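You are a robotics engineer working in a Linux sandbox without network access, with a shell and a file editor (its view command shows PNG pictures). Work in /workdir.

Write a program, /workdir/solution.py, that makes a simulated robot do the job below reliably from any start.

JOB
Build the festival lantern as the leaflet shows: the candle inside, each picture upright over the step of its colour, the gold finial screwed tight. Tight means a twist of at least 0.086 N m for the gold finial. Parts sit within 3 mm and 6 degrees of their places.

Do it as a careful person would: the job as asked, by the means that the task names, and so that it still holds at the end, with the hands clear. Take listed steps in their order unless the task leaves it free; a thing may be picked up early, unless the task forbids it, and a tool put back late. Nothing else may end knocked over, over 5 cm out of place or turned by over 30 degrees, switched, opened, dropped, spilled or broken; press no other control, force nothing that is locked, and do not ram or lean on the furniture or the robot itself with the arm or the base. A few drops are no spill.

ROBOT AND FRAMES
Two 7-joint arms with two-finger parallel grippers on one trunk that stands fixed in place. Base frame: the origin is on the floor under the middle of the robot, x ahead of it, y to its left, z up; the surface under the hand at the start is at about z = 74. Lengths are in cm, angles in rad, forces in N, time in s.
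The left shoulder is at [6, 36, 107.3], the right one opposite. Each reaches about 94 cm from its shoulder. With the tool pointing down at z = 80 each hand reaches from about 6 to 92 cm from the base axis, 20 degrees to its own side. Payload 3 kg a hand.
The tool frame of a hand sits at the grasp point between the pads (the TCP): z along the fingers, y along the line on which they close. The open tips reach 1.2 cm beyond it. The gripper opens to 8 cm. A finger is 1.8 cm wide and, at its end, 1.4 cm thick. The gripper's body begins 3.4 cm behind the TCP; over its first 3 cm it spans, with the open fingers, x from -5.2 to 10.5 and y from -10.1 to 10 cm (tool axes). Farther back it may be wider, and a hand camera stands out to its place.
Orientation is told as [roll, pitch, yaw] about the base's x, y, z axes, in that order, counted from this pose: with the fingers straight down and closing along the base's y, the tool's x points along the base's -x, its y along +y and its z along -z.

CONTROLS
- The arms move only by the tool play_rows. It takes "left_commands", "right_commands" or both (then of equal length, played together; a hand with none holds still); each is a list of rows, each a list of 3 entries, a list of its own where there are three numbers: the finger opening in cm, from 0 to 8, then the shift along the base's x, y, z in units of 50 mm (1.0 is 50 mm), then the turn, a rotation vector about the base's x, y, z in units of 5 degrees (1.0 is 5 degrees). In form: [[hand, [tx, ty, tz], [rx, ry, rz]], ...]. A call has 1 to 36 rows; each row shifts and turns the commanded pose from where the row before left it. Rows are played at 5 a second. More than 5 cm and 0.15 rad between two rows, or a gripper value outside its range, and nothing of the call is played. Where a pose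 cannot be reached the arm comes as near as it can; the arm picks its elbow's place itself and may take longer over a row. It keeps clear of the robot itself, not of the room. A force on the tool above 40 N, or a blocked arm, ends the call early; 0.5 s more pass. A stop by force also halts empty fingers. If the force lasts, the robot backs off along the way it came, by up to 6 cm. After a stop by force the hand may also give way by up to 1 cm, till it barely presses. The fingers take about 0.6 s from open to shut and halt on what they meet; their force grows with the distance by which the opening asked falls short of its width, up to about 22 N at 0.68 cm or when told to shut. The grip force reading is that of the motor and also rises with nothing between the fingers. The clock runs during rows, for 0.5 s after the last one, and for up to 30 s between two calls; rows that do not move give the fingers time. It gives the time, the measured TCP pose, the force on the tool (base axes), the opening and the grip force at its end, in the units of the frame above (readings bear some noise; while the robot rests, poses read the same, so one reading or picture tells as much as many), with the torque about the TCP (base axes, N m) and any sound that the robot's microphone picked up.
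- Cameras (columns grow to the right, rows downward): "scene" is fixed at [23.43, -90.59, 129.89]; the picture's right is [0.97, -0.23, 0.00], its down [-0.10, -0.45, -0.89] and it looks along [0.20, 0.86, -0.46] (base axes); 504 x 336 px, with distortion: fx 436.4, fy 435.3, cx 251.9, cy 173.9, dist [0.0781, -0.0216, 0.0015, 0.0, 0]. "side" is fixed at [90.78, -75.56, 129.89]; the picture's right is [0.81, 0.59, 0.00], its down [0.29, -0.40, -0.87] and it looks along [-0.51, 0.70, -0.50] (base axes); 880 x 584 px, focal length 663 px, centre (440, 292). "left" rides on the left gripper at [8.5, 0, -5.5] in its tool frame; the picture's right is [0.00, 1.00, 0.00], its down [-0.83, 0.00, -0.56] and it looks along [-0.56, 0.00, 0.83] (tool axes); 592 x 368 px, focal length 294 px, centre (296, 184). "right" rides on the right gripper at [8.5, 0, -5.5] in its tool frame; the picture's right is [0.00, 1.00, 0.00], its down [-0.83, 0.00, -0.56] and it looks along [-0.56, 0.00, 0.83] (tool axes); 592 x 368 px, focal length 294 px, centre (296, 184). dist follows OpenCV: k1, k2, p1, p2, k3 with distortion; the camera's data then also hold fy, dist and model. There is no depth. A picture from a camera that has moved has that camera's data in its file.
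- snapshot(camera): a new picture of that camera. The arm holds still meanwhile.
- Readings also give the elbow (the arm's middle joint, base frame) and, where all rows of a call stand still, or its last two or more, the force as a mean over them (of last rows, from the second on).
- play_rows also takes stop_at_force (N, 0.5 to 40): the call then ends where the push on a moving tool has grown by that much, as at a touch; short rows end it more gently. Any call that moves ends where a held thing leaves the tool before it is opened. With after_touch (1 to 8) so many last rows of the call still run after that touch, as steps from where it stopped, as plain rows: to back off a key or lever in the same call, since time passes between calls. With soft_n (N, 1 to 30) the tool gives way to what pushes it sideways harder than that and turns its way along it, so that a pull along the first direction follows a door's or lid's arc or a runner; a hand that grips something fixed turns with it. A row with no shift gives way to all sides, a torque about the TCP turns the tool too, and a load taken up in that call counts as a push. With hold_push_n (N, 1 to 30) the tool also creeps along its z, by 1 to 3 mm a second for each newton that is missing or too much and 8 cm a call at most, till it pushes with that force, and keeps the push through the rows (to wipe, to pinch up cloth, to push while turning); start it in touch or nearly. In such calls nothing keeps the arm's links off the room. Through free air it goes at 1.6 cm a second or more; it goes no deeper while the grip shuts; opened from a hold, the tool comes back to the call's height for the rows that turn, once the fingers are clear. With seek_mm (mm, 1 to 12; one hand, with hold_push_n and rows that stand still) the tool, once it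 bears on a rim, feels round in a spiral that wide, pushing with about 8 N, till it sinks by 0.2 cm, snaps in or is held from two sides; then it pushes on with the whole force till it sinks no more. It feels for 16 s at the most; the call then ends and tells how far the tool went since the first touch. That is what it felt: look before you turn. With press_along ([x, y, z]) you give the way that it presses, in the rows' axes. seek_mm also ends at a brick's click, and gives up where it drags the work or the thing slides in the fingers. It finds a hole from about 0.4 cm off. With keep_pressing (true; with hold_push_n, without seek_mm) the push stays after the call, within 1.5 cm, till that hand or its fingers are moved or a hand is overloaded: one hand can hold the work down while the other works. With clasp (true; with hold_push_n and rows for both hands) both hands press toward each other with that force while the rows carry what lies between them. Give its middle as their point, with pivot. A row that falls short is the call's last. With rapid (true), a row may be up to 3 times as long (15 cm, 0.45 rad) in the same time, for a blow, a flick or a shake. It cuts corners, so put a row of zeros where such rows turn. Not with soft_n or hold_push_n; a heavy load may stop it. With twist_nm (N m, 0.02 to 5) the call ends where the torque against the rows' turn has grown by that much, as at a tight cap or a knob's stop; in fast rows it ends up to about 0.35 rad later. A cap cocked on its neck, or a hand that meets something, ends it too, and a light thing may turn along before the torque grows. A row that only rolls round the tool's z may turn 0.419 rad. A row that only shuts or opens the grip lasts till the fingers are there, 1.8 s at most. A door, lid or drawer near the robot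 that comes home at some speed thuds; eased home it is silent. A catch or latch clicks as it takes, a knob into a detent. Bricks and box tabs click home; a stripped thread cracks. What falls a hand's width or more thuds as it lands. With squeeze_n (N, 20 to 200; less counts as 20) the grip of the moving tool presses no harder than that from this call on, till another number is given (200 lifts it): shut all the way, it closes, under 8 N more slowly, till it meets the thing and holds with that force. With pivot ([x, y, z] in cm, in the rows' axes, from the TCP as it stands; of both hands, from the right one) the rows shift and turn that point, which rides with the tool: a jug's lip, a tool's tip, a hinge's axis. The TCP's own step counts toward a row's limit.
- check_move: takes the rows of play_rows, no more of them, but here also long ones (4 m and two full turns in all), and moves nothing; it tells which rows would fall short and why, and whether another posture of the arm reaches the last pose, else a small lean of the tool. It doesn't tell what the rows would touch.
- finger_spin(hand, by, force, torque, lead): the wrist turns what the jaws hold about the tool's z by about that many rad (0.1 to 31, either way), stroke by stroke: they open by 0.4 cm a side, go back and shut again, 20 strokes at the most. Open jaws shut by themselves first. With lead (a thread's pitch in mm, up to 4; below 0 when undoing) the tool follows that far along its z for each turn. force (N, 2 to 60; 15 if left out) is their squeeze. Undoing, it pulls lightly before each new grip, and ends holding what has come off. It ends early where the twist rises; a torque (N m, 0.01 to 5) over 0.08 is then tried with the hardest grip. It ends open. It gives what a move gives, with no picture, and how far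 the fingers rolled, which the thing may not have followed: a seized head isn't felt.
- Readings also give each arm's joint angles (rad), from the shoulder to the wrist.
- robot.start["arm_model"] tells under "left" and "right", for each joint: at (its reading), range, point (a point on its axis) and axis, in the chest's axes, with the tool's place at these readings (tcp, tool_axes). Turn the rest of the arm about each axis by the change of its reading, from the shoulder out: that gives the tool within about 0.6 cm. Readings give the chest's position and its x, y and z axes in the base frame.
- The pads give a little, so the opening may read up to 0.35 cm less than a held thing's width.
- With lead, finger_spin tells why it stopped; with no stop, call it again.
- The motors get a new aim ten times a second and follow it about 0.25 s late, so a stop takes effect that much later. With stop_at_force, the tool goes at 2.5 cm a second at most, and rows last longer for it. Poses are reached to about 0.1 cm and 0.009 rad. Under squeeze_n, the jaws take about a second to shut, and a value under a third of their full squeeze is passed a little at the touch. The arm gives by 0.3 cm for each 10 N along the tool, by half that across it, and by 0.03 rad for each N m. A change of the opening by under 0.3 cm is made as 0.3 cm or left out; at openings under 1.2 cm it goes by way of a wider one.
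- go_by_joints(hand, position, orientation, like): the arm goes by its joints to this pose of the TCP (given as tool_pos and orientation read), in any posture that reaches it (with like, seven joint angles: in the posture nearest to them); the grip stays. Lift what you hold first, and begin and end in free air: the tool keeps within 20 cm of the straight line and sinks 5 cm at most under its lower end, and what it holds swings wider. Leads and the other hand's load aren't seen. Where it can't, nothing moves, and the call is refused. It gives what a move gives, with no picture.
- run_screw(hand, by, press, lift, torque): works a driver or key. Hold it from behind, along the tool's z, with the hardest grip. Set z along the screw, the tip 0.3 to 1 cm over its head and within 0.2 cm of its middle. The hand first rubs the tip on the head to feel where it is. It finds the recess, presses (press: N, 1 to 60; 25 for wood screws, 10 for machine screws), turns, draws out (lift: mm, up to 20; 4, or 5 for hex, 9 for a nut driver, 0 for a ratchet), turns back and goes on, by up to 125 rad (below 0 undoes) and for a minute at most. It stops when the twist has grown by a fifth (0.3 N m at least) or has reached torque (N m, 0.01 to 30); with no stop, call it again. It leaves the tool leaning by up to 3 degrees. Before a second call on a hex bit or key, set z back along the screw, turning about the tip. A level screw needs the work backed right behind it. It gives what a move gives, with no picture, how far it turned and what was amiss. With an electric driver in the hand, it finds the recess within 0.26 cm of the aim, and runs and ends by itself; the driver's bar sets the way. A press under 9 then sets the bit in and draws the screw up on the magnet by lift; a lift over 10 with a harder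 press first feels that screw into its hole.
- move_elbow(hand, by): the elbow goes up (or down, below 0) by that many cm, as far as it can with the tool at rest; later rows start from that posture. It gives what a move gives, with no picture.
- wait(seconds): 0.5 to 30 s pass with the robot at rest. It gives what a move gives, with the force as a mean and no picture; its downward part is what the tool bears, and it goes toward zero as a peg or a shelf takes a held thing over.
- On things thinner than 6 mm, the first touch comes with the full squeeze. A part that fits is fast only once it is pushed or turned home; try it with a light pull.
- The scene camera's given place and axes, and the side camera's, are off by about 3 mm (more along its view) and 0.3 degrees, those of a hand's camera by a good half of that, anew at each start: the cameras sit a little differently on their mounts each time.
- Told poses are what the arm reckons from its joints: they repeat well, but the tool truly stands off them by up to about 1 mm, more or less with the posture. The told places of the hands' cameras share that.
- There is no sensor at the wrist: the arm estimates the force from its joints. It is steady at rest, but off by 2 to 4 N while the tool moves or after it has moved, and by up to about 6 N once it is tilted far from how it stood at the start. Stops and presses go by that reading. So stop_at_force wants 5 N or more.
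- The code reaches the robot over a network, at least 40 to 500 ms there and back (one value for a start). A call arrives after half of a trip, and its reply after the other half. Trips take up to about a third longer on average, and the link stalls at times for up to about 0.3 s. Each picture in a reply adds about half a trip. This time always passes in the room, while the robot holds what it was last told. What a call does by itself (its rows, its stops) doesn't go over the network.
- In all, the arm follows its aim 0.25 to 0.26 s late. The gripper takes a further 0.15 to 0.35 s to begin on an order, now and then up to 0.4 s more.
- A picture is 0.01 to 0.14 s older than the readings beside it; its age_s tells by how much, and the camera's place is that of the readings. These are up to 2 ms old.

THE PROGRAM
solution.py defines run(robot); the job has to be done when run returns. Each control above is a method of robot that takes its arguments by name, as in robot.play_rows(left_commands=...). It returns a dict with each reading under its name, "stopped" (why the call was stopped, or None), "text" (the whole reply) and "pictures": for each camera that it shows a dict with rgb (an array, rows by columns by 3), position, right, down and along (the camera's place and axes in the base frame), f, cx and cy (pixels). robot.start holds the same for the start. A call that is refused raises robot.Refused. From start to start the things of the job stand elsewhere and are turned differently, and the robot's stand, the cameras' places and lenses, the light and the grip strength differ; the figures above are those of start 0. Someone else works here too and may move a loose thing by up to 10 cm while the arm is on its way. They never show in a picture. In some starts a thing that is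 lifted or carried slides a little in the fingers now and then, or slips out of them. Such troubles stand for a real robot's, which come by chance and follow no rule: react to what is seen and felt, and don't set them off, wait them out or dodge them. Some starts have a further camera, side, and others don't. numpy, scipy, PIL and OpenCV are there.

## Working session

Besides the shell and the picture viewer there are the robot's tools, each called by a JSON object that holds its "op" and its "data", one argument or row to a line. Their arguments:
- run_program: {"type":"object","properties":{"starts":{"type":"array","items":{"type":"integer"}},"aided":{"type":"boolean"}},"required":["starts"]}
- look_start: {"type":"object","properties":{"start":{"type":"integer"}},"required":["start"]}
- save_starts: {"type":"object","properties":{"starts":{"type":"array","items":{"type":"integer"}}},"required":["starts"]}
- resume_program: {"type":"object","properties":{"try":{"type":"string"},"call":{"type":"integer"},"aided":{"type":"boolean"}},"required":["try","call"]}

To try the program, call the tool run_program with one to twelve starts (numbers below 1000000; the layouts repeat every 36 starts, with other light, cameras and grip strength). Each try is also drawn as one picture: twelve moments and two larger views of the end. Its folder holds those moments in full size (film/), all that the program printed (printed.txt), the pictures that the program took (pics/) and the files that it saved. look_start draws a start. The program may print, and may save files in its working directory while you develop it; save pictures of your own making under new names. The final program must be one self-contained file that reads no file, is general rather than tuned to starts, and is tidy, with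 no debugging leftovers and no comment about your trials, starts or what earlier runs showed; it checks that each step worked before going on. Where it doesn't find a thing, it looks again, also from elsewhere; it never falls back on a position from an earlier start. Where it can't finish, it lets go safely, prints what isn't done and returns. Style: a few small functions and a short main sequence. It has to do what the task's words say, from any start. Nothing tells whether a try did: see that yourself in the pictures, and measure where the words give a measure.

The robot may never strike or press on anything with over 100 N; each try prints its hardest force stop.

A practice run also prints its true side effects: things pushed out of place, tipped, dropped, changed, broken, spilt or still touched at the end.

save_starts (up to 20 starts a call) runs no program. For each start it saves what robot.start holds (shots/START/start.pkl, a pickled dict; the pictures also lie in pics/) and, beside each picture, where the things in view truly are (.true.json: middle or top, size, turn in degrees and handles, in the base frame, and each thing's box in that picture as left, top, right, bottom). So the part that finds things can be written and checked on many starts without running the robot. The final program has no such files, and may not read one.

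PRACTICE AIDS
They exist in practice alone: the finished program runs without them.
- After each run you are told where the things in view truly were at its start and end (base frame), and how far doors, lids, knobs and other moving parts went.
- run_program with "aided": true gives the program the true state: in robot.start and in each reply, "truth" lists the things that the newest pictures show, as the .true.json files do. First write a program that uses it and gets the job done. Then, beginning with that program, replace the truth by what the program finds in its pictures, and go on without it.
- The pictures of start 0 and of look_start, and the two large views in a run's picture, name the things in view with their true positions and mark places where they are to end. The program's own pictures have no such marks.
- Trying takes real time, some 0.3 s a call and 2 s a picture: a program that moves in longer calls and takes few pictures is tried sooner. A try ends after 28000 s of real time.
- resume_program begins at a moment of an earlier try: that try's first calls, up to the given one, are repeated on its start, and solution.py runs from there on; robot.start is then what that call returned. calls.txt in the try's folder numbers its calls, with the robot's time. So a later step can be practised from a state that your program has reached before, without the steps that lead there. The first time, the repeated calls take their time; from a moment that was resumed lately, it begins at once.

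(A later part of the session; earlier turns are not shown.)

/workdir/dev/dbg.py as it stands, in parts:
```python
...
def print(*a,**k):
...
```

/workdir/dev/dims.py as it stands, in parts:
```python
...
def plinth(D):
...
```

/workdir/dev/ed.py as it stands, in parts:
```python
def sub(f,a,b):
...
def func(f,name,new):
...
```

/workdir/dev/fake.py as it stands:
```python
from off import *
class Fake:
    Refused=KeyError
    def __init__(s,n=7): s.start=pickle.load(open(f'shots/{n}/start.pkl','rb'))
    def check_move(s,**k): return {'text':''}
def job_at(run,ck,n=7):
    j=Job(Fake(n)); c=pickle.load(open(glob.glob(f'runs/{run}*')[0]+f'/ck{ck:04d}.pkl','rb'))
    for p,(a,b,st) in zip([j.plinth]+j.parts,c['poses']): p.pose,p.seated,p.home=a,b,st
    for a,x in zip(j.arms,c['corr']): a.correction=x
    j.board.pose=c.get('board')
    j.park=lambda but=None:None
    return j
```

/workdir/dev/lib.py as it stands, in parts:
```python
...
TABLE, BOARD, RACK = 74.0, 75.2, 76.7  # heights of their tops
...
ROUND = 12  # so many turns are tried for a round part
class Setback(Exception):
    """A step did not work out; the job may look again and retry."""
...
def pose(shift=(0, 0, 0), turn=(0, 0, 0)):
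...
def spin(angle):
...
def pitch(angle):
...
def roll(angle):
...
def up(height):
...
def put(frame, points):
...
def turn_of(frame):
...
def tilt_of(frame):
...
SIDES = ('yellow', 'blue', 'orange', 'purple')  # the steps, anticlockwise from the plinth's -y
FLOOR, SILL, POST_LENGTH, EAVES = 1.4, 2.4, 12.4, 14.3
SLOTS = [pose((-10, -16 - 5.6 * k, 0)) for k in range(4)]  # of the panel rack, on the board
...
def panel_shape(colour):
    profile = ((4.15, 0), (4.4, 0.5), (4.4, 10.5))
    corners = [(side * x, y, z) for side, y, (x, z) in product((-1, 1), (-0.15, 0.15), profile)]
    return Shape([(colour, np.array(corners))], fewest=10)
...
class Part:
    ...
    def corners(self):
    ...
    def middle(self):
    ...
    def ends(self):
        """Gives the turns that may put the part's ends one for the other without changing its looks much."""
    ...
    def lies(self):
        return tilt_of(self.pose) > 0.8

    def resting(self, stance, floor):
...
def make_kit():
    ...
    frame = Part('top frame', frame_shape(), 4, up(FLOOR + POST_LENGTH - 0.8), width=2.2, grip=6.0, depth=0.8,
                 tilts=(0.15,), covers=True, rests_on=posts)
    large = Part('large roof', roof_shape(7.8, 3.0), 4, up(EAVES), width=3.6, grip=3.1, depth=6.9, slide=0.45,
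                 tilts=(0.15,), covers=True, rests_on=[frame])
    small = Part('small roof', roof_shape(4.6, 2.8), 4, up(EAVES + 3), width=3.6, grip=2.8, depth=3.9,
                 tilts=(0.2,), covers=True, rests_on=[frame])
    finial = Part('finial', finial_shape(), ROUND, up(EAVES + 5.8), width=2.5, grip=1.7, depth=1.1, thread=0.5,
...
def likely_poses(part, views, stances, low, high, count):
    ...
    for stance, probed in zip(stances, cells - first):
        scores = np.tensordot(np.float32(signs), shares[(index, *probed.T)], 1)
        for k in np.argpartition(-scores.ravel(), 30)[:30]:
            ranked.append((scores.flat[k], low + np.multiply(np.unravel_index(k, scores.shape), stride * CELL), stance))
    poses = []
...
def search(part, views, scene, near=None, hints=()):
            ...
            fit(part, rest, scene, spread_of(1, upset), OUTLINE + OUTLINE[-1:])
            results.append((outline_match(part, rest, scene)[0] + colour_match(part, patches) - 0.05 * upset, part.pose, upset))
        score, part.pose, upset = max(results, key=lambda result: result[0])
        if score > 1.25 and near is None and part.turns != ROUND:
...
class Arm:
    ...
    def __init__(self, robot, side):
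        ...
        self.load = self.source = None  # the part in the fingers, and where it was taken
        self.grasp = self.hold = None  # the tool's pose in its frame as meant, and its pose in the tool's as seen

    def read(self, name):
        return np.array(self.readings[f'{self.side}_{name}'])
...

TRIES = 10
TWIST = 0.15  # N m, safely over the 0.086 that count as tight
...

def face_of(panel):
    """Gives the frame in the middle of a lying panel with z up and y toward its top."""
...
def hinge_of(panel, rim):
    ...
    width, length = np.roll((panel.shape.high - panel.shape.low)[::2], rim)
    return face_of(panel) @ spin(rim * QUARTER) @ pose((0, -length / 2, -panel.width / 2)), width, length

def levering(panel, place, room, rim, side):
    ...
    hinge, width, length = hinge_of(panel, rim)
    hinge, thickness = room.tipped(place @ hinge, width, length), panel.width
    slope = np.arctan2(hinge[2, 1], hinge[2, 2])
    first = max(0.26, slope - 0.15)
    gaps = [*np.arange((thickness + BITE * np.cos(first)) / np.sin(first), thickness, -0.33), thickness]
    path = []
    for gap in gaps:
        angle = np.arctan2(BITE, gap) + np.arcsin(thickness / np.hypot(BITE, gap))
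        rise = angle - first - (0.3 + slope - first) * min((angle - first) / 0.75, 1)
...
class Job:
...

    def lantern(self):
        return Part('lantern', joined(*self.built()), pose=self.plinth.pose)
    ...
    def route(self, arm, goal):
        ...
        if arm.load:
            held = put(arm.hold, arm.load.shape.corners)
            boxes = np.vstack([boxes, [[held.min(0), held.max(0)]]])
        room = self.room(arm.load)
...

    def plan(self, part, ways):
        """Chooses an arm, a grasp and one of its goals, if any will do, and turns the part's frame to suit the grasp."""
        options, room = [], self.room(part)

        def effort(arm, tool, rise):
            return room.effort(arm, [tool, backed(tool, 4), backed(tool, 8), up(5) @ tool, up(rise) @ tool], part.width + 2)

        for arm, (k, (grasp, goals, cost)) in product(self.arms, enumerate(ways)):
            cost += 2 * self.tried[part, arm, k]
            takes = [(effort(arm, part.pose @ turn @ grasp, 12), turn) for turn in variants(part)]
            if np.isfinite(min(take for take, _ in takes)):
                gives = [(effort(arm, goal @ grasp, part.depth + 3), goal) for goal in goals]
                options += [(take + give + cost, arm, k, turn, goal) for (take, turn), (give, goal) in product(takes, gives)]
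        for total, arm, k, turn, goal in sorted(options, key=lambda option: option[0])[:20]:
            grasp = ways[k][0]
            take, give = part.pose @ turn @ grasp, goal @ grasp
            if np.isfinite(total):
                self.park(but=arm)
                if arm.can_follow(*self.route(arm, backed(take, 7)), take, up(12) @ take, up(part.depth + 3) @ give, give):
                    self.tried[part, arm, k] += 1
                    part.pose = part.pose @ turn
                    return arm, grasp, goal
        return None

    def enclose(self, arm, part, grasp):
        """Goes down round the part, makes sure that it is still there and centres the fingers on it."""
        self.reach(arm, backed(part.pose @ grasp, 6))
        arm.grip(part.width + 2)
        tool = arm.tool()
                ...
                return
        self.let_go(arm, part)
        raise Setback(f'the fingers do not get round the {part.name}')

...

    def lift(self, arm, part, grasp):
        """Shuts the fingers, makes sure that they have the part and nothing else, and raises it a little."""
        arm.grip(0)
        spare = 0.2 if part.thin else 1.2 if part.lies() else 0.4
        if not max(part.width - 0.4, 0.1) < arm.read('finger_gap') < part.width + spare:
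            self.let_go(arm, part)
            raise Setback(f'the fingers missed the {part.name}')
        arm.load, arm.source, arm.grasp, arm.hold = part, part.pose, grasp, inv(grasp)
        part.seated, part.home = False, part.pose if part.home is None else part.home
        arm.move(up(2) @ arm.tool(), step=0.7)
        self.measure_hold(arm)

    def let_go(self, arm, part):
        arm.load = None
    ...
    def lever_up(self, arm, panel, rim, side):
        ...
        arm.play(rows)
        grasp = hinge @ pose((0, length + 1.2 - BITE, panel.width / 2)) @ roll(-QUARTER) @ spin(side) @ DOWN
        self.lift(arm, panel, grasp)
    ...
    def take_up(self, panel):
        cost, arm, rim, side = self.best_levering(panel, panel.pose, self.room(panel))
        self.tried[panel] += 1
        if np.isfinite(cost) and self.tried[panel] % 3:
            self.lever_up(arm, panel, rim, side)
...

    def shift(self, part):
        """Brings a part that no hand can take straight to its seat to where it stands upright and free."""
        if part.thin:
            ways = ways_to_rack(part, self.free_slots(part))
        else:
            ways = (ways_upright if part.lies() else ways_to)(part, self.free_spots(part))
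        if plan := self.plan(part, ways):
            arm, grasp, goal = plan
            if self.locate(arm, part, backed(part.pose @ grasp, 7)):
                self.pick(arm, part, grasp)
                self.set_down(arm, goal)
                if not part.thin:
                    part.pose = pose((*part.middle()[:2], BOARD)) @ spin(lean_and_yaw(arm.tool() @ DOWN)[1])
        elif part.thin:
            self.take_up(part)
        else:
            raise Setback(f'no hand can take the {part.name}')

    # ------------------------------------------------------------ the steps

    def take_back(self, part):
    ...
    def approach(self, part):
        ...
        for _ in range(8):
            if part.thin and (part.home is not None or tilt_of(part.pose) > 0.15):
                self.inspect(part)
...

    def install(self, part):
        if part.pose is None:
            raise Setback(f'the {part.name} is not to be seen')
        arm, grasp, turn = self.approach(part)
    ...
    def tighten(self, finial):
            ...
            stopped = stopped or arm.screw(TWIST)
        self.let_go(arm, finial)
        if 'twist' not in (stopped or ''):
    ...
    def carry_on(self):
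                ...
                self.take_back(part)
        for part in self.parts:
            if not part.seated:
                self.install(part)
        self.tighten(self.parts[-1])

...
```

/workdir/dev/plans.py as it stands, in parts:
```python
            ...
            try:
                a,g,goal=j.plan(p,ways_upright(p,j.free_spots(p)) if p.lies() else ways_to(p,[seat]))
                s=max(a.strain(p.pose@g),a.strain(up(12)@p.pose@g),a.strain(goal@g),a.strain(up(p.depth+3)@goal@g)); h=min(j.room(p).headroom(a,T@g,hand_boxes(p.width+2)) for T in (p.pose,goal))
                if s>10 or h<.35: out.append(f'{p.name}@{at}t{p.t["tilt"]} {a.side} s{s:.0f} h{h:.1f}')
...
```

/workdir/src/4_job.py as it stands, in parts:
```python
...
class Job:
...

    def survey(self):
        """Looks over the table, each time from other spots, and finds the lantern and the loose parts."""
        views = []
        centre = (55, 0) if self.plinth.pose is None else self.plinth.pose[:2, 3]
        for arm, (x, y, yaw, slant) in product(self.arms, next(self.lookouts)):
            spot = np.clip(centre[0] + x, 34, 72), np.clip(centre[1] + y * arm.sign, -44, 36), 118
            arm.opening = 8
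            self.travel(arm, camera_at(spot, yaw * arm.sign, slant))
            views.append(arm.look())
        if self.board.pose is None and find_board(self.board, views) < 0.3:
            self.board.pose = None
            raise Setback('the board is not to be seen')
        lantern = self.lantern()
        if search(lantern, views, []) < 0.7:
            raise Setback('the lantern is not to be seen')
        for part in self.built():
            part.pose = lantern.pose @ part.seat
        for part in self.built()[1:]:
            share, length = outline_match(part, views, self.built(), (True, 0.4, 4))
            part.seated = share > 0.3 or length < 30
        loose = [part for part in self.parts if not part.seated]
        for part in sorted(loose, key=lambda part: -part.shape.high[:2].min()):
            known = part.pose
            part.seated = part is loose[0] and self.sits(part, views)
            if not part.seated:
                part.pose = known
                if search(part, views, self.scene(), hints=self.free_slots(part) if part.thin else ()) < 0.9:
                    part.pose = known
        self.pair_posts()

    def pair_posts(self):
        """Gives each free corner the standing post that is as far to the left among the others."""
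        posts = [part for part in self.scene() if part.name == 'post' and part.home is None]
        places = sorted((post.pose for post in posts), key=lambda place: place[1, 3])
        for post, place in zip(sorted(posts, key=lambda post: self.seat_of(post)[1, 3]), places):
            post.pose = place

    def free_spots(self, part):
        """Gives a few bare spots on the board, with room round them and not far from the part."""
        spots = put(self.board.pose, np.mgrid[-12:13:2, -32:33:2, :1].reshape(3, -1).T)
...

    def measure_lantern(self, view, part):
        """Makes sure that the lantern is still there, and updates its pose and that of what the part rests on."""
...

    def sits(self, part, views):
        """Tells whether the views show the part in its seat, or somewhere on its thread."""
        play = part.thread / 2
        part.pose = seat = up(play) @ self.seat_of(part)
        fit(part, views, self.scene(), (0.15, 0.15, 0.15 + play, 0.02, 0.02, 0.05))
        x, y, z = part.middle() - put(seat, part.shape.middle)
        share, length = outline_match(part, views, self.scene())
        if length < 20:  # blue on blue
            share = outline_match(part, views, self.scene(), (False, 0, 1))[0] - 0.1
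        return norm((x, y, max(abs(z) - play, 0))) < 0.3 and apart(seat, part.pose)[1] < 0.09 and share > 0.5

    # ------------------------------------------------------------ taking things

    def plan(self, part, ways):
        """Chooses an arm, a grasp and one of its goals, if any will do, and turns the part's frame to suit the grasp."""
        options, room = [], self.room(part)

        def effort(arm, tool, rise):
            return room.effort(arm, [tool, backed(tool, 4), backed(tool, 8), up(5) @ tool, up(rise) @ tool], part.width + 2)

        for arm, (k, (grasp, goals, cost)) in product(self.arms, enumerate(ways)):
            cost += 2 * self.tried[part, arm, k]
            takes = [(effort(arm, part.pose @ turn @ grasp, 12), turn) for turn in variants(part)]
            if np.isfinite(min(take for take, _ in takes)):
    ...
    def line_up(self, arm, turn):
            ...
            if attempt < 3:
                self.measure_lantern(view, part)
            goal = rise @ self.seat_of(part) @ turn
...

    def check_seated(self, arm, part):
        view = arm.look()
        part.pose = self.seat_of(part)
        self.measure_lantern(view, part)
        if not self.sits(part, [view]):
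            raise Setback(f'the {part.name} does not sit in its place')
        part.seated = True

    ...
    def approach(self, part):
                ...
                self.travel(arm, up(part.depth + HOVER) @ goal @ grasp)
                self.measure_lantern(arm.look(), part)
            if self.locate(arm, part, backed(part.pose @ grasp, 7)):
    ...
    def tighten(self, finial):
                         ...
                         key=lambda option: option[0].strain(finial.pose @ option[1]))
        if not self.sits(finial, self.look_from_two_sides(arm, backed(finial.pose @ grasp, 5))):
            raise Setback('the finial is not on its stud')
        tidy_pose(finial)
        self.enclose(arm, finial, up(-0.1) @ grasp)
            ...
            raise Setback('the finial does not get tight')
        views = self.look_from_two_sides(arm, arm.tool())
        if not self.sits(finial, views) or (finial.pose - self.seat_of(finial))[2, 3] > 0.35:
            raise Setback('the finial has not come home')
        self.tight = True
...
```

View /workdir/pics/a.png

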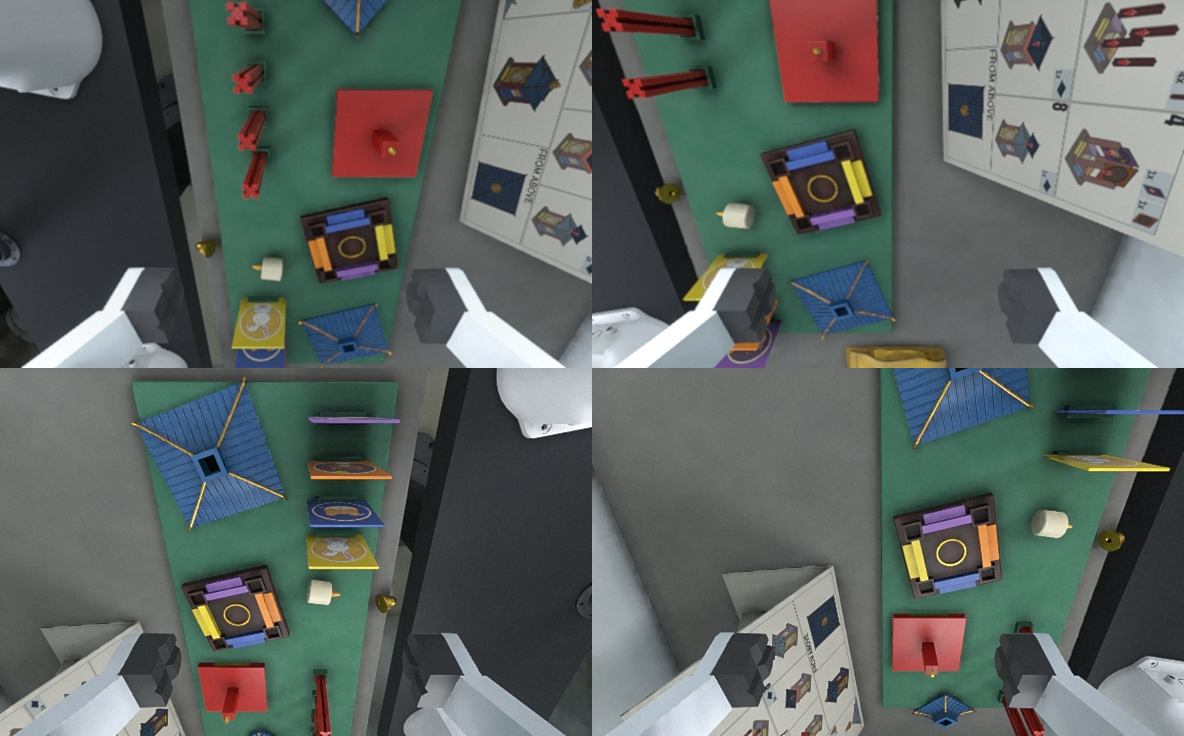

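```bash
cd /workdir && cp -r src src_043 && cat > /tmp/e.py <<'E'
import sys; sys.path.insert(0,'dev')
from ed import *
func('j','survey','''
    def survey(self):
        """Looks over the table, each time from other spots, and finds the lantern and the loose parts."""
        views = []
        centre = (55, 0) if self.plinth.pose is None else self.plinth.pose[:2, 3]
        for arm, (x, y, yaw, slant) in product(self.arms, next(self.lookouts)):
            spot = np.clip(centre[0] + x, 34, 72), np.clip(centre[1] + y * arm.sign, -44, 36), 118
            arm.opening = 8
            self.travel(arm, camera_at(spot, yaw * arm.sign, slant))
            views.append(arm.look())
        self.find_lantern(views)
        for part in [part for part in self.parts if not part.seated][:1]:
            part.seated = self.sits(part, views)
        self.find_loose([part for part in self.parts if not part.seated], views)
        fitted = self.built()[1:]
        for part in fitted:
            share, length = outline_match(part, views, self.scene(), (True, 0.4, 4))
            part.seated = share > 0.3 or length < 30
        self.find_loose([part for part in fitted if not part.seated], views)
        self.pair_posts()

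    def find_lantern(self, views):
        if self.board.pose is None and find_board(self.board, views) < 0.3:
            self.board.pose = None
            raise Setback('the board is not to be seen')
        lantern, before = self.lantern(), self.plinth.pose
        score = search(lantern, views, [])
        unmoved = before is not None and max(apart(before, lantern.pose)) < 1
        if score < (0.4 if unmoved else 0.7):
            raise Setback('the lantern is not to be seen')
        for part in self.built():
            part.pose = lantern.pose @ part.seat

    def find_loose(self, parts, views):
        for part in sorted(parts, key=lambda part: -part.shape.high[:2].min()):
            before = part.pose
            if search(part, views, self.scene(), hints=self.free_slots(part) if part.thin else ()) < 0.9:
                part.pose = before
''')
func('j','measure_lantern','''
    def measure_lantern(self, views, part):
        """Makes sure that the lantern is still there, and updates its pose and that of what the part rests on."""
        lantern, built = self.lantern(), self.built()
        rest = [other for other in self.scene() if other not in built]
        fit(lantern, views, rest, FIRM)
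        share, length = outline_match(lantern, views, rest)
        if share < min(length / 200, 0.5):
            raise Setback('the lantern is not where it was')
        if part.covers and any(arm.load for arm in self.arms):
            return
        change = lantern.pose @ inv(self.plinth.pose)
        for other in built:
            other.pose = change @ other.pose
        for other in part.rests_on:
            spread = LEANING if other.name == 'post' else FIRM
            if outline_match(other, views, self.scene())[1] > 15:
                fit(other, views, self.scene(), spread, OUTLINE[-2:] + DETAIL, lantern.pose @ other.seat, np.eye(4))
                if outline_match(other, views, self.scene())[0] < 0.35:
                    raise Setback(f'a {other.name} is out of its place')
''')
func('j','sits','''
    def sits(self, part, views):
        """Tells whether the views show the part in its seat, or somewhere on its thread, and if so updates its pose."""
        before, play = part.pose, part.thread / 2
        part.pose = seat = up(play) @ self.seat_of(part)
        fit(part, views, self.scene(), (0.15, 0.15, 0.15 + play, 0.02, 0.02, 0.05))
        x, y, z = part.middle() - put(seat, part.shape.middle)
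        share, length = outline_match(part, views, self.scene())
        if length < 20:  # blue on blue
            share = outline_match(part, views, self.scene(), (False, 0, 1))[0] - 0.1
        if norm((x, y, max(abs(z) - play, 0))) < 0.45 and apart(seat, part.pose)[1] < 0.09 and share > 0.5:
            return True
        part.pose = before
        return False

    def confirm(self, arm, part, hover):
        """Makes sure from two sides that the part is in its seat."""
        views = self.look_from_two_sides(arm, hover)
        self.measure_lantern(views, part)
        if not self.sits(part, views):
            part.seated = False
            raise Setback(f'the {part.name} does not sit in its place')
''')
func('j','check_seated','''
    def check_seated(self, arm, part):
        part.pose = self.seat_of(part)
        if not self.sits(part, [arm.look()]):
            self.confirm(arm, part, arm.tool())
        part.seated = True
''')
sub('j',"self.measure_lantern(view, part)","self.measure_lantern([view], part)")
sub('j',"self.measure_lantern(arm.look(), part)","self.measure_lantern([arm.look()], part)")
sub('j',"""        if not self.sits(finial, self.look_from_two_sides(arm, backed(finial.pose @ grasp, 5))):
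            raise Setback('the finial is not on its stud')
""","""        self.confirm(arm, finial, backed(finial.pose @ grasp, 5))
""")
sub('j',"""        views = self.look_from_two_sides(arm, arm.tool())
        if not self.sits(finial, views) or (finial.pose - self.seat_of(finial))[2, 3] > 0.35:
""","""        self.confirm(arm, finial, arm.tool())
        if (finial.pose - self.seat_of(finial))[2, 3] > 0.35:
""")
sub('v',"""        scores = np.tensordot(np.float32(signs), shares[(index, *probed.T)], 1)
""","""        scores = np.tensordot(np.float32(signs), shares[(index, *probed.T)], 1)
        scores -= np.maximum(np.arange(scores.shape[2]) * stride * CELL + TABLE - BOARD, 0)
""")
sub('v',"""            results.append((outline_match(part, rest, scene)[0] + colour_match(part, patches) - 0.05 * upset, part.pose, upset))
""","""            doubt = 0.05 * upset + 0.08 * np.clip(part.corners()[:, 2].min() - BOARD, 0, 3)
            results.append((outline_match(part, rest, scene)[0] + colour_match(part, patches) - doubt, part.pose, upset))
""")
E
python /tmp/e.py; sh mk.sh; f(){ echo "== $1 $2 $3"; OMP_NUM_THREADS=1 python dev/resurvey.py $1 $2 $3 2>&1 | grep -E "$4" | cut -c1-200; }; grep -h -E 'checkpoint.*(frame)' runs/043_start{37,66,49}/log.txt; (f 043_start37 0 14 'candle|finial'; f 043_start49 0 14 'candle|finial'; f 043_start42 0 14 'candle|finial' ) > /tmp/r1.txt & (f 043_start55 0 14 'candle|finial'; f 043_start67 0 14 'candle|finial'; f 033_start1 0 14 'candle|finial') > /tmp/r2.txt; wait; cat /tmp/r1.txt /tmp/r2.txt
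```

```text
=== checkpoint 291 top frame
=== checkpoint 290 top frame
=== checkpoint 312 top frame
== 043_start37 0 14
candle        1.14 2.6s tilt 20.6 (array([-0.11,  0.08, -0.26]), 22)
finial        1.67 2.2s tilt 20.9 (array([ 0.46,  0.11, -0.11]), 0)
== 043_start49 0 14
candle        1.47 2.4s tilt 0.2 (array([ 0.1 , -0.05,  0.1 ]), 0)
finial        1.71 2.1s tilt 24.0 (array([0.22, 0.47, 0.52]), 0)
== 043_start42 0 14
candle        1.67 2.5s tilt 0.1 (array([0.15, 0.08, 0.24]), 0)
finial        1.46 2.6s tilt 30.1 (array([1.6 , 0.22, 1.71]), 111)
== 043_start55 0 14
candle        1.21 2.5s tilt 21.6 (array([ 0.27, -0.06,  0.15]), 23)
finial        1.63 2.2s tilt 28.0 (array([ 0.4 , -0.71,  0.17]), 0)
== 043_start67 0 14
candle        1.52 2.8s tilt 0.3 (array([-0.12,  0.04,  0.06]), 0)
finial        1.50 1.9s tilt 31.7 (array([ 0.14, -0.06,  0.02]), 32)
== 033_start1 0 14
candle        1.13 2.5s tilt 20.5 (array([0.16, 0.13, 0.1 ]), 22)
finial        1.69 2.3s tilt 14.9 (array([ 0.47, -0.08,  0.15]), 0)
```

```bash
cd /workdir && cat > dev/mc.py <<'E'
# mc.py part_index n seed: how often can a part that lies somewhere near its way be taken?
from fake import *
import plans
i,N,seed=map(int,sys.argv[1:4]); rnd=np.random.default_rng(seed); bad=0; t0=time.time(); n=0
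while n<N:
    L=int(rnd.choice([k for k in range(36) if k!=34])); j=plans.job_of(L); part=j.parts[i]
    for p in j.parts[:i]: p.pose=j.plinth.pose@p.seat; p.seated=True
    a,b=part.middle(),put(j.plinth.pose@part.seat,(0,0,0)); room=j.room(part)
    for _ in range(200):
        xy=(a+(b-a)*rnd.random()**2*.7)[:2]+rnd.normal(0,5,2); fl=room.floor(np.r_[xy,0])
        part.pose=pose((*xy,0))@part.resting(spin(rnd.random()*6.28)@roll(part.tilts[-1])@spin(rnd.random()*6.28*(part.turns==ROUND)),fl)
        w=put(part.pose,part.shape.wire); q=put(inv(j.board.pose),part.middle())
        if q[0]>-21 and (w[:,2]-room.floor(w)).min()>-.05 and min(norm(w[::3,None]-room.points[None],axis=2).min(),9)>.35 and all((abs(put(inv(o.pose),w)[:,:2])>o.shape.high[:2]).any(1).all() for o in j.scene() if o is not part): break
    else: continue
    n+=1; tidy_pose(part); r=j.plan(part,ways_upright(part,j.free_spots(part)))
    if not r: bad+=1; print('none',L,j.board.pose[0,3].round(),q[:2].round(0),part.pose[:3,2].round(1),flush=True)
print(part.name,bad,'of',N,round((time.time()-t0)/N,1),'s each')
E
(OMP_NUM_THREADS=1 timeout 280 python dev/mc.py 0 40 0;OMP_NUM_THREADS=1 timeout 280 python dev/mc.py 12 40 0) > /tmp/r1.txt 2>&1 & OMP_NUM_THREADS=1 timeout 560 python dev/mc.py 1 40 0 > /tmp/r2.txt 2>&1; wait; cat /tmp/r1.txt /tmp/r2.txt
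```

```text
none 29 41.0 [-5. 16.] [-0.4 -0.9  0. ]
none 0 42.0 [-12.  28.] [0.9 0.4 0. ]
none 24 52.0 [-15.  18.] [ 0.7 -0.8  0. ]
none 21 62.0 [ -9. -13.] [ 0.3 -1.   0. ]
none 7 46.0 [-13.  13.] [ 0.3 -1.   0. ]
none 31 42.0 [-4.  7.] [-0. -1.  0.]
none 19 52.0 [ -9. -12.] [-1.  -0.2  0. ]
none 26 46.0 [-19.  21.] [0.1 1.  0. ]
none 17 42.0 [ -6. -10.] [-0.9 -0.4  0. ]
none 18 51.0 [-8.  7.] [-1.   0.3  0. ]
none 26 46.0 [-15.  16.] [-0.5  0.9  0. ]
none 14 48.0 [-12.   7.] [-0.6  0.8  0. ]
none 0 42.0 [-20.  27.] [-0.1 -1.   0. ]
none 5 63.0 [-20. -20.] [-0.5  0.9  0. ]
none 35 48.0 [-5. 14.] [-0.9  0.3  0. ]
none 28 42.0 [-11.   5.] [-0.9  0.5  0. ]
none 32 47.0 [-9.  8.] [1.  0.2 0. ]
none 35 48.0 [-4. 16.] [0.9 0.4 0. ]
none 20 42.0 [-3.  1.] [0.2 1.  0. ]
candle 19 of 40 1.5 s each
none 29 41.0 [-9.  6.] [-0.9 -0.4 -0.4]
none 22 46.0 [-6. -2.] [-0.4 -0.9 -0.4]
none 23 52.0 [ -4. -10.] [ 0.8 -0.4 -0.4]
none 0 42.0 [-11.   3.] [ 0.2 -0.9 -0.4]
none 0 42.0 [-7. -1.] [-0.  -0.9 -0.4]
none 23 52.0 [ -6. -10.] [ 0.6  0.7 -0.4]
none 19 52.0 [-20.  13.] [ 0.2  0.9 -0.4]
none 14 48.0 [-8. -6.] [ 0.5  0.8 -0.4]
none 26 46.0 [ -7. -11.] [-0.3 -0.9 -0.4]
none 24 52.0 [ 4. 15.] [ 0.8  0.5 -0.4]
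none 30 62.0 [-7. -6.] [-0.6 -0.7 -0.4]
none 27 48.0 [-6. -1.] [ 0.4 -0.8 -0.4]
none 27 48.0 [-4.  7.] [-0.4 -0.8 -0.4]
none 6 42.0 [-20.   8.] [ 0.2  0.9 -0.4]
none 4 48.0 [-3. -7.] [ 0.4 -0.8 -0.4]
none 26 46.0 [-20.  -9.] [-0.8  0.4 -0.4]
none 8 62.0 [-20.  -2.] [-0.6  0.7 -0.4]
none 33 43.0 [-7. -1.] [ 0.6  0.7 -0.4]
none 24 52.0 [-4.  6.] [-0.7 -0.7 -0.4]
none 35 48.0 [-4. 11.] [-0.2  0.9 -0.4]
none 32 47.0 [-11.  -1.] [ 0.7 -0.6 -0.4]
none 14 48.0 [-12.  -6.] [ 0.1  0.9 -0.4]
none 22 46.0 [-4.  2.] [-0.9  0.2 -0.4]
none 14 48.0 [-11.  -1.] [ 0.3  0.9 -0.4]
none 4 48.0 [-12. -12.] [-0.9  0.3 -0.4]
finial 25 of 40 1.3 s each
none 26 46.0 [-9. 43.] [-1.  -0.2  0. ]
none 14 48.0 [-12.  18.] [ 0. -1.  0.]
none 26 46.0 [-1. 19.] [0.2 1.  0. ]
none 27 48.0 [-7. 23.] [-1. -0.  0.]
none 22 46.0 [-16.  41.] [-0.9  0.5  0. ]
none 19 52.0 [-13.  17.] [ 0.1 -1.   0. ]
none 35 48.0 [-2. 20.] [-0.3  1.   0. ]
none 24 52.0 [-3. 21.] [-0.2  1.   0. ]
post 8 of 40 2.6 s each
```

```bash
cd /workdir && grep -n "width" src/*.py | grep -v "length" | cut -c1-150
```

```text
src/1_geometry.py:243:    width: float = 0  # between the fingers
src/1_geometry.py:296:    candle = Part('candle', candle_shape(), ROUND, up(FLOOR + 0.15), width=3.8, grip=2.8, depth=0.4,
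src/1_geometry.py:298:    posts = [Part('post', post_shape(), 4, spin(k * QUARTER) @ pose((5, -5, FLOOR)), width=1.8, grip=11.5, depth=1.0,
src/1_geometry.py:301:                   width=0.3, grip=8.6, depth=11.4, tilts=(0.08, 0.28, 0.55, 1.0, 1.45), racked=True,
src/1_geometry.py:303:    frame = Part('top frame', frame_shape(), 4, up(FLOOR + POST_LENGTH - 0.8), width=2.2, grip=6.0, depth=0.8,
src/1_geometry.py:305:    large = Part('large roof', roof_shape(7.8, 3.0), 4, up(EAVES), width=3.6, grip=3.1, depth=6.9, slide=0.45,
src/1_geometry.py:307:    small = Part('small roof', roof_shape(4.6, 2.8), 4, up(EAVES + 3), width=3.6, grip=2.8, depth=3.9,
src/1_geometry.py:309:    finial = Part('finial', finial_shape(), ROUND, up(EAVES + 5.8), width=2.5, grip=1.7, depth=1.1, thread=0.5,
src/2_vision.py:124:    by_colour, width, reach = stage
src/2_vision.py:125:    reach = max(reach, min(30, width * view.focal / norm(part.middle() - view.camera[:3, 3])))
src/3_arm.py:84:        if self.load and self.read('finger_gap') < max(self.load.width - 0.6, 0.1):
src/4_job.py:372:            return room.effort(arm, [tool, backed(tool, 4), backed(tool, 8), up(5) @ tool, up(rise) @ tool], part.width + 2)
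src/4_job.py:394:        arm.grip(part.width + 2)
src/4_job.py:417:        if not max(part.width - 0.4, 0.1) < arm.read('finger_gap') < part.width + spare:
src/4_job.py:427:        arm.grip(part.width + 2)
```

```bash
cd /workdir && cat > /tmp/e.py <<'E'
import sys,re; sys.path.insert(0,'dev')
from ed import *
sub('g',"    width: float = 0  # between the fingers\n","    step: int = 0  # in the leaflet\n")
sub('g',"FLOOR, SILL, POST_LENGTH, EAVES = 1.4, 2.4, 12.4, 14.3","FLOOR, SILL, POST_LENGTH, EAVES, THICKNESS = 1.4, 2.4, 12.4, 14.3, 0.3")
sub('g',"corners = [(side * x, y, z) for side, y, (x, z) in product((-1, 1), (-0.15, 0.15), profile)]","corners = [(side * x, face * THICKNESS / 2, z) for side, face, (x, z) in product((-1, 1), (-1, 1), profile)]")
sub('g',"width=3.8,","step=2,"); sub('g',"width=1.8,","step=3,"); sub('g',"width=0.3,","step=5 - k // 2,"); sub('g',"width=2.2,","step=6,")
sub('g',"up(EAVES), width=3.6,","up(EAVES), step=7,"); sub('g',"up(EAVES + 3), width=3.6,","up(EAVES + 3), step=8,"); sub('g',"width=2.5,","step=9,")
sub('g',"tilts=(0.15,), covers=True, rests_on=posts","tilts=(0.15, 0.5, 0.9), covers=True, rests_on=posts")
sub('g',"tilts=(0.15,), covers=True, rests_on=[frame]","tilts=(0.15, 0.5, 0.9), covers=True, rests_on=[frame]")
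sub('g',"tilts=(0.2,), covers","tilts=(0.2, 0.5, 0.9), covers")
sub('g',"""        return tilt_of(self.pose) > 0.8
""","""        return tilt_of(self.pose) > 0.8 and not self.covers

    def span(self, grasp):
        \"\"\"Gives how far the fingers have to be open to get round the part.\"\"\"
        x, y, z = put(inv(grasp), self.shape.wire).T
        return max(2 * abs(y[(abs(x) < 1.3) & (z < 1.2)]).max(initial=0), THICKNESS)
""")
sub('a',"""        self.grasp = self.hold = None  # the tool's pose in its frame as meant, and its pose in the tool's as seen
""","""        self.grasp = self.hold = None  # the tool's pose in its frame as meant, and its pose in the tool's as seen
        self.pinch = 0  # the gap of the fingers on it
""")
sub('a',"< max(self.load.width - 0.6, 0.1):","< 0.4 * self.pinch:")
sub('j',"hinge, thickness = room.tipped(place @ hinge, width, length), panel.width","hinge = room.tipped(place @ hinge, width, length)")
sub('j',"gaps = [*np.arange((thickness + BITE * np.cos(first)) / np.sin(first), thickness, -0.33), thickness]","gaps = [*np.arange((THICKNESS + BITE * np.cos(first)) / np.sin(first), THICKNESS, -0.33), THICKNESS]")
sub('j',"np.arcsin(thickness /","np.arcsin(THICKNESS /")
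sub('j',"-panel.width / 2)), width","-THICKNESS / 2)), width")
sub('j',"BITE, panel.width / 2))","BITE, THICKNESS / 2))")
sub('j',"def face_of(panel):",'''def ways_aside(part, spots):
    """Gives grasps from above, turned any way, that carry a lying part as it lies to one of the spots."""
    ways, floor = [], part.corners()[:, 2].min()
    heading = np.arctan2(part.pose[1, 2], part.pose[0, 2])
    stance = part.resting(pose(turn=turn_of(part.pose)), 0)
    goals = [spot @ spin(k * np.pi / 3) @ stance for spot in spots for k in range(6)]
    heights = (1.3, 3.7, 6.2, 8.7, 11.1) if part.name == 'post' else (0.4 * part.shape.high[2],)
    for height, yaw, angle in product(heights, np.arange(16) * np.pi / 8, (0, 0.35, -0.35, 0.7, -0.7)):
        point = at_height(pose(put(part.pose, (0, 0, height))), floor + 1.8)
        grasp = inv(part.pose) @ point @ spin(heading + yaw) @ pitch(angle) @ DOWN
        if part.span(grasp) < 6:
            ways.append((grasp, goals, 30 + 3 * part.span(grasp)))
    return ways


def face_of(panel):''')
func('j','plan','''
    def plan(self, part, ways):
        """Chooses an arm, a grasp and one of its goals, if any will do, and turns the part's frame to suit the grasp."""
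        room, options = self.room(part), []

        def effort(arm, place, grasp, rise):
            tool = place @ grasp
            tools = tool, backed(tool, 4), backed(tool, 8), up(5) @ tool, up(rise) @ tool
            return room.effort(arm, tools, part.span(grasp) + 2)

        for k, (grasp, goals, cost) in sorted(enumerate(ways), key=lambda entry: entry[1][2]):
            if sum(option[0] < cost + 5 for option in options) > 20:
                break
            for arm in self.arms:
                takes = [(take, turn) for turn in variants(part) if (take := effort(arm, part.pose @ turn, grasp, 12)) < np.inf]
                gives = [(effort(arm, goal, grasp, part.depth + 3), goal) for goal in goals if takes]
                options += [(take + give + cost + 2 * self.tried[part, arm, k], arm, k, turn, goal)
                            for (take, turn), (give, goal) in product(takes, gives) if give < np.inf]
        for _, arm, k, turn, goal in sorted(options, key=lambda option: option[0])[:20]:
            grasp = ways[k][0]
            take, give = part.pose @ turn @ grasp, goal @ grasp
            self.park(but=arm)
            if arm.can_follow(*self.route(arm, backed(take, 7)), take, up(12) @ take, up(part.depth + 3) @ give, give):
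                self.tried[part, arm, k] += 1
                part.pose = part.pose @ turn
                return arm, grasp, goal
        return None
''')
sub('j',"""        arm.grip(part.width + 2)
        tool = arm.tool()""","""        arm.grip(part.span(grasp) + 2)
        tool = arm.tool()""")
sub('j',"""        self.let_go(arm, part)
        raise Setback(f'the fingers do not""","""        self.let_go(arm, part, grasp)
        raise Setback(f'the fingers do not""")
func('j','lift','''
    def lift(self, arm, part, grasp):
        """Shuts the fingers, makes sure that they have the part and nothing else, and raises it a little."""
        arm.grip(0)
        arm.pinch, span = arm.read('finger_gap'), part.span(grasp)
        if not span * (0.3 if part.lies() else 0.9) - 0.15 < arm.pinch + 0.05 < 1.1 * span + 0.25:
            self.let_go(arm, part, grasp)
            raise Setback(f'the fingers missed the {part.name}')
        arm.load, arm.source, arm.grasp, arm.hold = part, part.pose, grasp, inv(grasp)
        part.seated, part.home = False, part.pose if part.home is None else part.home
        arm.move(up(2) @ arm.tool(), step=0.7)
        self.measure_hold(arm)
''')
sub('j',"""        if not span * (0.3 if part.lies() else 0.9) - 0.15 < arm.pinch + 0.05 < 1.1 * span + 0.25:
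""","""        if not max(0.3 * span if part.lies() else span - 0.5, 0.1) < arm.pinch < 1.1 * span + 0.2:
""")
func('j','let_go','''
    def let_go(self, arm, part, grasp):
        arm.load = None
        arm.grip(part.span(grasp) + 2)
        arm.move(backed(arm.tool(), 6), step=1.5)
''')
sub('j',"""arm.hold
        self.let_go(arm, part)""","""arm.hold
        self.let_go(arm, part, arm.grasp)""")
sub('j',"""        self.let_go(arm, part)
        self.check_seated""","""        self.let_go(arm, part, grasp)
        self.check_seated""")
sub('j',"self.let_go(arm, finial)","self.let_go(arm, finial, grasp)")
func('j','inspect','''
    def inspect(self, part):
        """Looks closely at a part that has been astray, to learn how it lies and which end of a panel is its top."""
        room, options, face = self.room(), [], part.pose[:3, 1] * part.thin
        for arm, yaw, slant, distance in product(self.arms, np.arange(12) * np.pi / 6, (0.1, 0.4, 0.7), (21, 27)):
            along = (camera_at(np.zeros(3), yaw, slant) @ MOUNT)[:3, 2]
            tool = camera_at(part.middle() - distance * along, yaw, slant)
            options.append((room.effort(arm, [tool], 8) + distance / 3 - 15 * abs(along @ face), arm, tool))
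        _, arm, tool = min(options, key=lambda option: option[0])
        arm.opening = 8
        views = self.look_for(arm, part, tool)
        fit(self.board, views, self.scene(), (0.3, 0.3, 0.02, 0.001, 0.001, 0.004), OUTLINE[-1:] + DETAIL)
        if part.thin:
            find_top(part, views, self.scene())
''')
func('j','shift','''
    def shift(self, part):
        """Brings a part that no hand can take straight to its seat to where it stands upright, or at least free."""
        if part.thin:
            ways = ways_to_rack(part, self.free_slots(part))
        else:
            spots = self.free_spots(part)
            ways = ways_upright(part, spots) + ways_aside(part, spots) if part.lies() else ways_to(part, spots)
        if plan := self.plan(part, ways):
            arm, grasp, goal = plan
            if self.locate(arm, part, backed(part.pose @ grasp, 7)):
                self.pick(arm, part, grasp)
                self.set_down(arm, goal)
                if part.name == 'post' and part.pose[2, 2] < -0.5:
                    part.pose = part.pose @ part.ends[1]
        elif part.thin:
            self.take_up(part)
        else:
            raise Setback(f'no hand can take the {part.name}')
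''')
sub('j',"if part.thin and (part.home is not None or tilt_of(part.pose) > 0.15):","if part.home is not None or tilt_of(part.pose) > 0.15:")
sub('j',"""        self.tried[panel] += 1
        if np.isfinite(cost) and self.tried[panel] % 3:""","""        self.tried[panel, 'lever'] += 1
        if np.isfinite(cost) and self.tried[panel, 'lever'] % 3:""")
sub('j',"""    def lantern(self):""","""    def due(self):
        \"\"\"Gives the parts that the leaflet's next step still needs; those that have failed again and again go last.\"\"\"
        loose = [part for part in self.parts if not part.seated]
        return sorted((part for part in loose if part.step == loose[0].step), key=lambda part: self.tried[part] // 2)

    def lantern(self):""")
sub('j',"for part in [part for part in self.parts if not part.seated][:1]:","for part in self.due():")
sub('j',"""        for part in self.parts:
            if not part.seated:
                self.install(part)
""","""        while due := self.due():
            self.install(due[0])
""")
sub('j',"""    def install(self, part):
""","""    def install(self, part):
        self.tried[part] += 1
""")
sub('j',"TRIES = 10","TRIES = 12")
s=open('dev/plans.py').read().replace('p.width+2','p.span(g)+2').replace('ways_upright(p,j.free_spots(p))','ways_upright(p,j.free_spots(p))+ways_aside(p,j.free_spots(p))'); open('dev/plans.py','w').write(s)
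s=open('dev/mc.py').read()
s=s[:s.index('    n+=1; tidy')]+'''    n+=1; seq=[]
    for _ in range(3):
        tidy_pose(part); sp=j.free_spots(part); r=j.plan(part,ways_upright(part,sp)+ways_aside(part,sp))
        if not r: break
        up_=abs(r[2][2,2])>.55; seq.append('up' if up_ else 'aside')
        if up_: break
        part.pose=r[2]
    C[tuple(seq)]+=1
    if seq[-1:]!=['up']: bad+=1; print('none',seq,L,j.board.pose[0,3].round(),q[:2].round(0),part.pose[:3,2].round(1),'plinth',put(inv(j.plinth.pose),part.middle())[:2].round(0),flush=True)
print(part.name,bad,'of',N,round((time.time()-t0)/N,1),'s each',C)
'''
open('dev/mc.py','w').write(s.replace('n=0\n','n=0; C=Counter()\n'))
E
python /tmp/e.py; sh mk.sh; python - <<'E'
import sys; sys.path.insert(0,'dev')
from lib import *
b,p,parts=make_kit()
for q in [parts[k] for k in (0,1,5,9,10,11,12)]: print(q.name,q.step,[round(float(q.span(t@grasp_of(q,a))),2) for a in (0,.26,-.42) for t in variants(q)[:2]])
E
(OMP_NUM_THREADS=1 timeout 280 python dev/mc.py 0 30 0;OMP_NUM_THREADS=1 timeout 280 python dev/mc.py 12 30 0) > /tmp/r1.txt 2>&1 & OMP_NUM_THREADS=1 timeout 560 python dev/mc.py 1 40 0 > /tmp/r2.txt 2>&1; wait; cat /tmp/r1.txt /tmp/r2.txt
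```

```text
candle 2 [3.77, 3.77, 3.77, 3.77, 3.77, 3.77]
post 3 [1.78, 1.78, 1.78, 1.78, 1.78, 1.78]
purple panel 4 [0.3, 0.3, 0.3, 0.3, 0.3, 0.3]
top frame 6 [2.16, 2.16, 2.16, 2.16, 2.16, 2.16]
large roof 7 [3.6, 3.6, 3.6, 3.6, 3.6, 3.6]
small roof 8 [3.6, 3.6, 3.6, 3.6, 3.6, 3.6]
finial 9 [2.48, 2.48, 2.48, 2.48, 2.48, 2.48]
none [] 29 41.0 [-5. 16.] [-0.4 -0.9  0. ] plinth [-16. -11.]
none [] 0 42.0 [-12.  28.] [0.9 0.4 0. ] plinth [-28. -18.]
none [] 31 42.0 [-4.  7.] [-0. -1.  0.] plinth [ -7. -10.]
none [] 19 52.0 [ -9. -12.] [-1.  -0.2  0. ] plinth [ 5. 12.]
none [] 26 46.0 [-19.  21.] [0.1 1.  0. ] plinth [22. 21.]
none [] 0 42.0 [-20.  27.] [-0.1 -1.   0. ] plinth [-27. -26.]
none [] 35 48.0 [-5. 14.] [-0.9  0.3  0. ] plinth [15.  9.]
candle 7 of 30 2.8 s each Counter({('up',): 15, ('aside', 'up'): 8, (): 7})
none ['aside', 'aside', 'aside'] 29 41.0 [-9.  6.] [-0.9 -0.4 -0.4] plinth [ -4. -16.]
none ['aside', 'aside', 'aside'] 22 46.0 [-6. -2.] [-0.  -1.   0.3] plinth [-2. 21.]
none ['aside', 'aside', 'aside'] 23 52.0 [ -4. -10.] [ 0.8 -0.4 -0.4] plinth [16. -4.]
none ['aside', 'aside', 'aside'] 0 42.0 [-11.   3.] [ 0.7  0.6 -0.4] plinth [ -4. -18.]
none ['aside', 'aside', 'aside'] 0 42.0 [-7. -1.] [-0.8 -0.4 -0.4] plinth [-16.  -4.]
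none ['aside', 'aside', 'aside'] 23 52.0 [ -6. -10.] [0.5 0.8 0.3] plinth [16. -4.]
none ['aside', 'aside', 'aside'] 20 42.0 [ -9. -10.] [ 0.8 -0.5  0.3] plinth [-23.  14.]
none ['aside', 'aside', 'aside'] 25 62.0 [-12.   7.] [1.  0.  0.3] plinth [-16.  -4.]
none ['aside', 'aside', 'aside'] 13 48.0 [-15. -15.] [ 0.5 -0.8  0.3] plinth [-23.  -5.]
none ['aside', 'aside', 'aside'] 29 41.0 [-11.   9.] [-0.  -1.   0.3] plinth [-16.  -4.]
none ['aside', 'aside', 'aside'] 19 52.0 [-20.  13.] [-0.7  0.7 -0.4] plinth [ -8. -30.]
none ['aside', 'aside', 'aside'] 14 48.0 [-8. -6.] [ 0.9 -0.  -0.4] plinth [ 10. -16.]
none ['aside', 'aside', 'aside'] 26 46.0 [ -7. -11.] [ 0.7 -0.7 -0.4] plinth [-26.  -7.]
none ['aside', 'aside', 'aside'] 24 52.0 [ 4. 15.] [-0.1  0.9 -0.4] plinth [-1. 18.]
none ['aside', 'aside', 'aside'] 30 62.0 [-7. -6.] [-0.9  0.2 -0.4] plinth [-14. -12.]
none ['aside', 'aside', 'aside'] 33 43.0 [-16. -21.] [ 0.5 -0.8  0.3] plinth [28. -4.]
none [] 14 48.0 [-12.  18.] [ 0. -1.  0.] plinth [ 17. -28.]
none [] 26 46.0 [-1. 19.] [0.2 1.  0. ] plinth [20.  3.]
none [] 27 48.0 [-7. 23.] [-1. -0.  0.] plinth [ 18. -26.]
none [] 19 52.0 [-13.  17.] [ 0.1 -1.   0. ] plinth [ 10. -17.]
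post 4 of 40 3.6 s each Counter({('up',): 32, ('aside', 'up'): 4, (): 4})
```

```bash
cd /workdir && cat > dev/x.py <<'E'
from fake import *
import plans
j=plans.job_of(0); part=j.parts[12]
for p in j.parts[:12]: p.pose=j.plinth.pose@p.seat; p.seated=True
print(put(inv(j.board.pose),j.plinth.pose[:3,3]))
for yaw in (0.3,2,4):
  part.pose=j.board.pose@pose((3,-20,0))@part.resting(spin(yaw)@roll(1.94),0); tidy_pose(part)
  room=j.room(part); sp=j.free_spots(part); ways=ways_upright(part,sp); print('yaw',yaw,part.pose[:3,2],[put(inv(j.board.pose),s[:3,3])[:2].round() for s in sp])
  def effort(arm,tool,rise,g): return room.effort(arm,[tool,backed(tool,4),backed(tool,8),up(5)@tool,up(rise)@tool],part.span(g)+2)
  arm=j.arms[1]
  for g,goals,c in ways:
    t=[effort(arm,part.pose@x@g,12,g) for x in variants(part)]
    k=np.argmin([tilt_of(part.pose@x@g@DOWN) for x in variants(part)]); T=part.pose@variants(part)[k]@g
    print(arm.side,round(c),T[:3,3],T[:3,2],round(min(t),1),round(min(effort(arm,x@g,3.4,g) for x in goals),1),round(room.headroom(arm,T,hand_boxes(part.span(g)+2)),2),round(arm.strain(T),1),round(part.span(g),1))
E
python dev/x.py | sed 's/array//g'
```

```text
[ 6.   -0.    0.05]
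yaw 0.3 [ 0.28 -0.89 -0.36] [([  2., -20.]), ([  8., -16.]), ([  8., -24.]), ([  2., -28.])]
right 18 [ 45.11 -24.95  76.88] [-0.21  0.69 -0.7 ] inf inf 0.13 9.8 3.4
right 8 [ 45.11 -24.95  76.88] [-0.21  0.69 -0.7 ] inf inf -3.41 4.1 3.4
right 23 [ 45.11 -24.95  76.88] [-0.17  0.54 -0.83] inf inf 0.13 8.1 3.4
right 13 [ 45.11 -24.95  76.88] [-0.17  0.54 -0.83] inf inf -1.36 2.3 3.4
right 28 [ 45.11 -24.95  76.88] [-0.12  0.37 -0.92] inf inf 0.19 6.8 3.4
right 18 [ 45.11 -24.95  76.88] [-0.12  0.37 -0.92] inf inf 0.19 1.1 3.4
right 33 [ 45.11 -24.95  76.88] [-0.06  0.19 -0.98] 9.7 5.1 0.31 6.1 3.4
right 23 [ 45.11 -24.95  76.88] [-0.06  0.19 -0.98] 3.9 inf 0.31 0.3 3.4
right 38 [ 45.11 -24.95  76.88] [-0. -0. -1.] 8.8 5.0 0.48 5.8 3.4
right 28 [ 45.11 -24.95  76.88] [-0. -0. -1.] 3.0 inf 0.48 0.1 3.4
yaw 2 [ 0.85  0.39 -0.36] [([  2., -20.]), ([  8., -16.]), ([  8., -24.]), ([  2., -28.])]
right 18 [ 44.31 -26.75  76.88] [-0.65 -0.3  -0.7 ] inf inf 0.0 4.0 3.4
right 8 [ 44.31 -26.75  76.88] [-0.65 -0.3  -0.7 ] inf inf -3.41 12.3 3.4
right 23 [ 44.31 -26.75  76.88] [-0.51 -0.23 -0.83] inf inf 0.0 2.3 3.4
right 13 [ 44.31 -26.75  76.88] [-0.51 -0.23 -0.83] inf inf -1.36 10.6 3.4
right 28 [ 44.31 -26.75  76.88] [-0.35 -0.16 -0.92] inf inf 0.19 1.0 3.4
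right 18 [ 44.31 -26.75  76.88] [-0.35 -0.16 -0.92] inf inf 0.19 9.3 3.4
right 33 [ 44.31 -26.75  76.88] [-0.18 -0.08 -0.98] 3.8 5.1 0.31 0.3 3.4
right 23 [ 44.31 -26.75  76.88] [-0.18 -0.08 -0.98] 12.2 inf 0.31 8.6 3.4
right 38 [ 44.31 -26.75  76.88] [ 0. -0. -1.] 2.9 5.0 0.48 0.0 3.4
right 28 [ 44.31 -26.75  76.88] [ 0. -0. -1.] 11.2 inf 0.48 8.3 3.4
yaw 4 [-0.71  0.61 -0.36] [([  2., -20.]), ([  8., -16.]), ([  8., -24.]), ([  2., -28.])]
right 18 [ 46.49 -27.06  76.88] [ 0.54 -0.47 -0.7 ] inf inf 0.0 4.8 3.4
right 8 [ 46.49 -27.06  76.88] [ 0.54 -0.47 -0.7 ] inf inf -3.41 5.7 3.4
right 23 [ 46.49 -27.06  76.88] [ 0.43 -0.37 -0.83] inf inf 0.0 3.1 3.4
right 13 [ 46.49 -27.06  76.88] [ 0.43 -0.37 -0.83] inf inf -1.36 4.0 3.4
right 28 [ 46.49 -27.06  76.88] [ 0.29 -0.25 -0.92] inf inf 0.0 1.8 3.4
right 18 [ 46.49 -27.06  76.88] [ 0.29 -0.25 -0.92] inf inf 0.0 2.7 3.4
right 33 [ 46.49 -27.06  76.88] [ 0.15 -0.13 -0.98] 4.6 5.1 0.31 1.1 3.4
right 23 [ 46.49 -27.06  76.88] [ 0.15 -0.13 -0.98] 5.7 inf 0.31 2.0 3.4
right 38 [ 46.49 -27.06  76.88] [-0.  0. -1.] 3.7 5.0 0.48 0.8 3.4
right 28 [ 46.49 -27.06  76.88] [-0.  0. -1.] 4.6 inf 0.48 1.7 3.4
```

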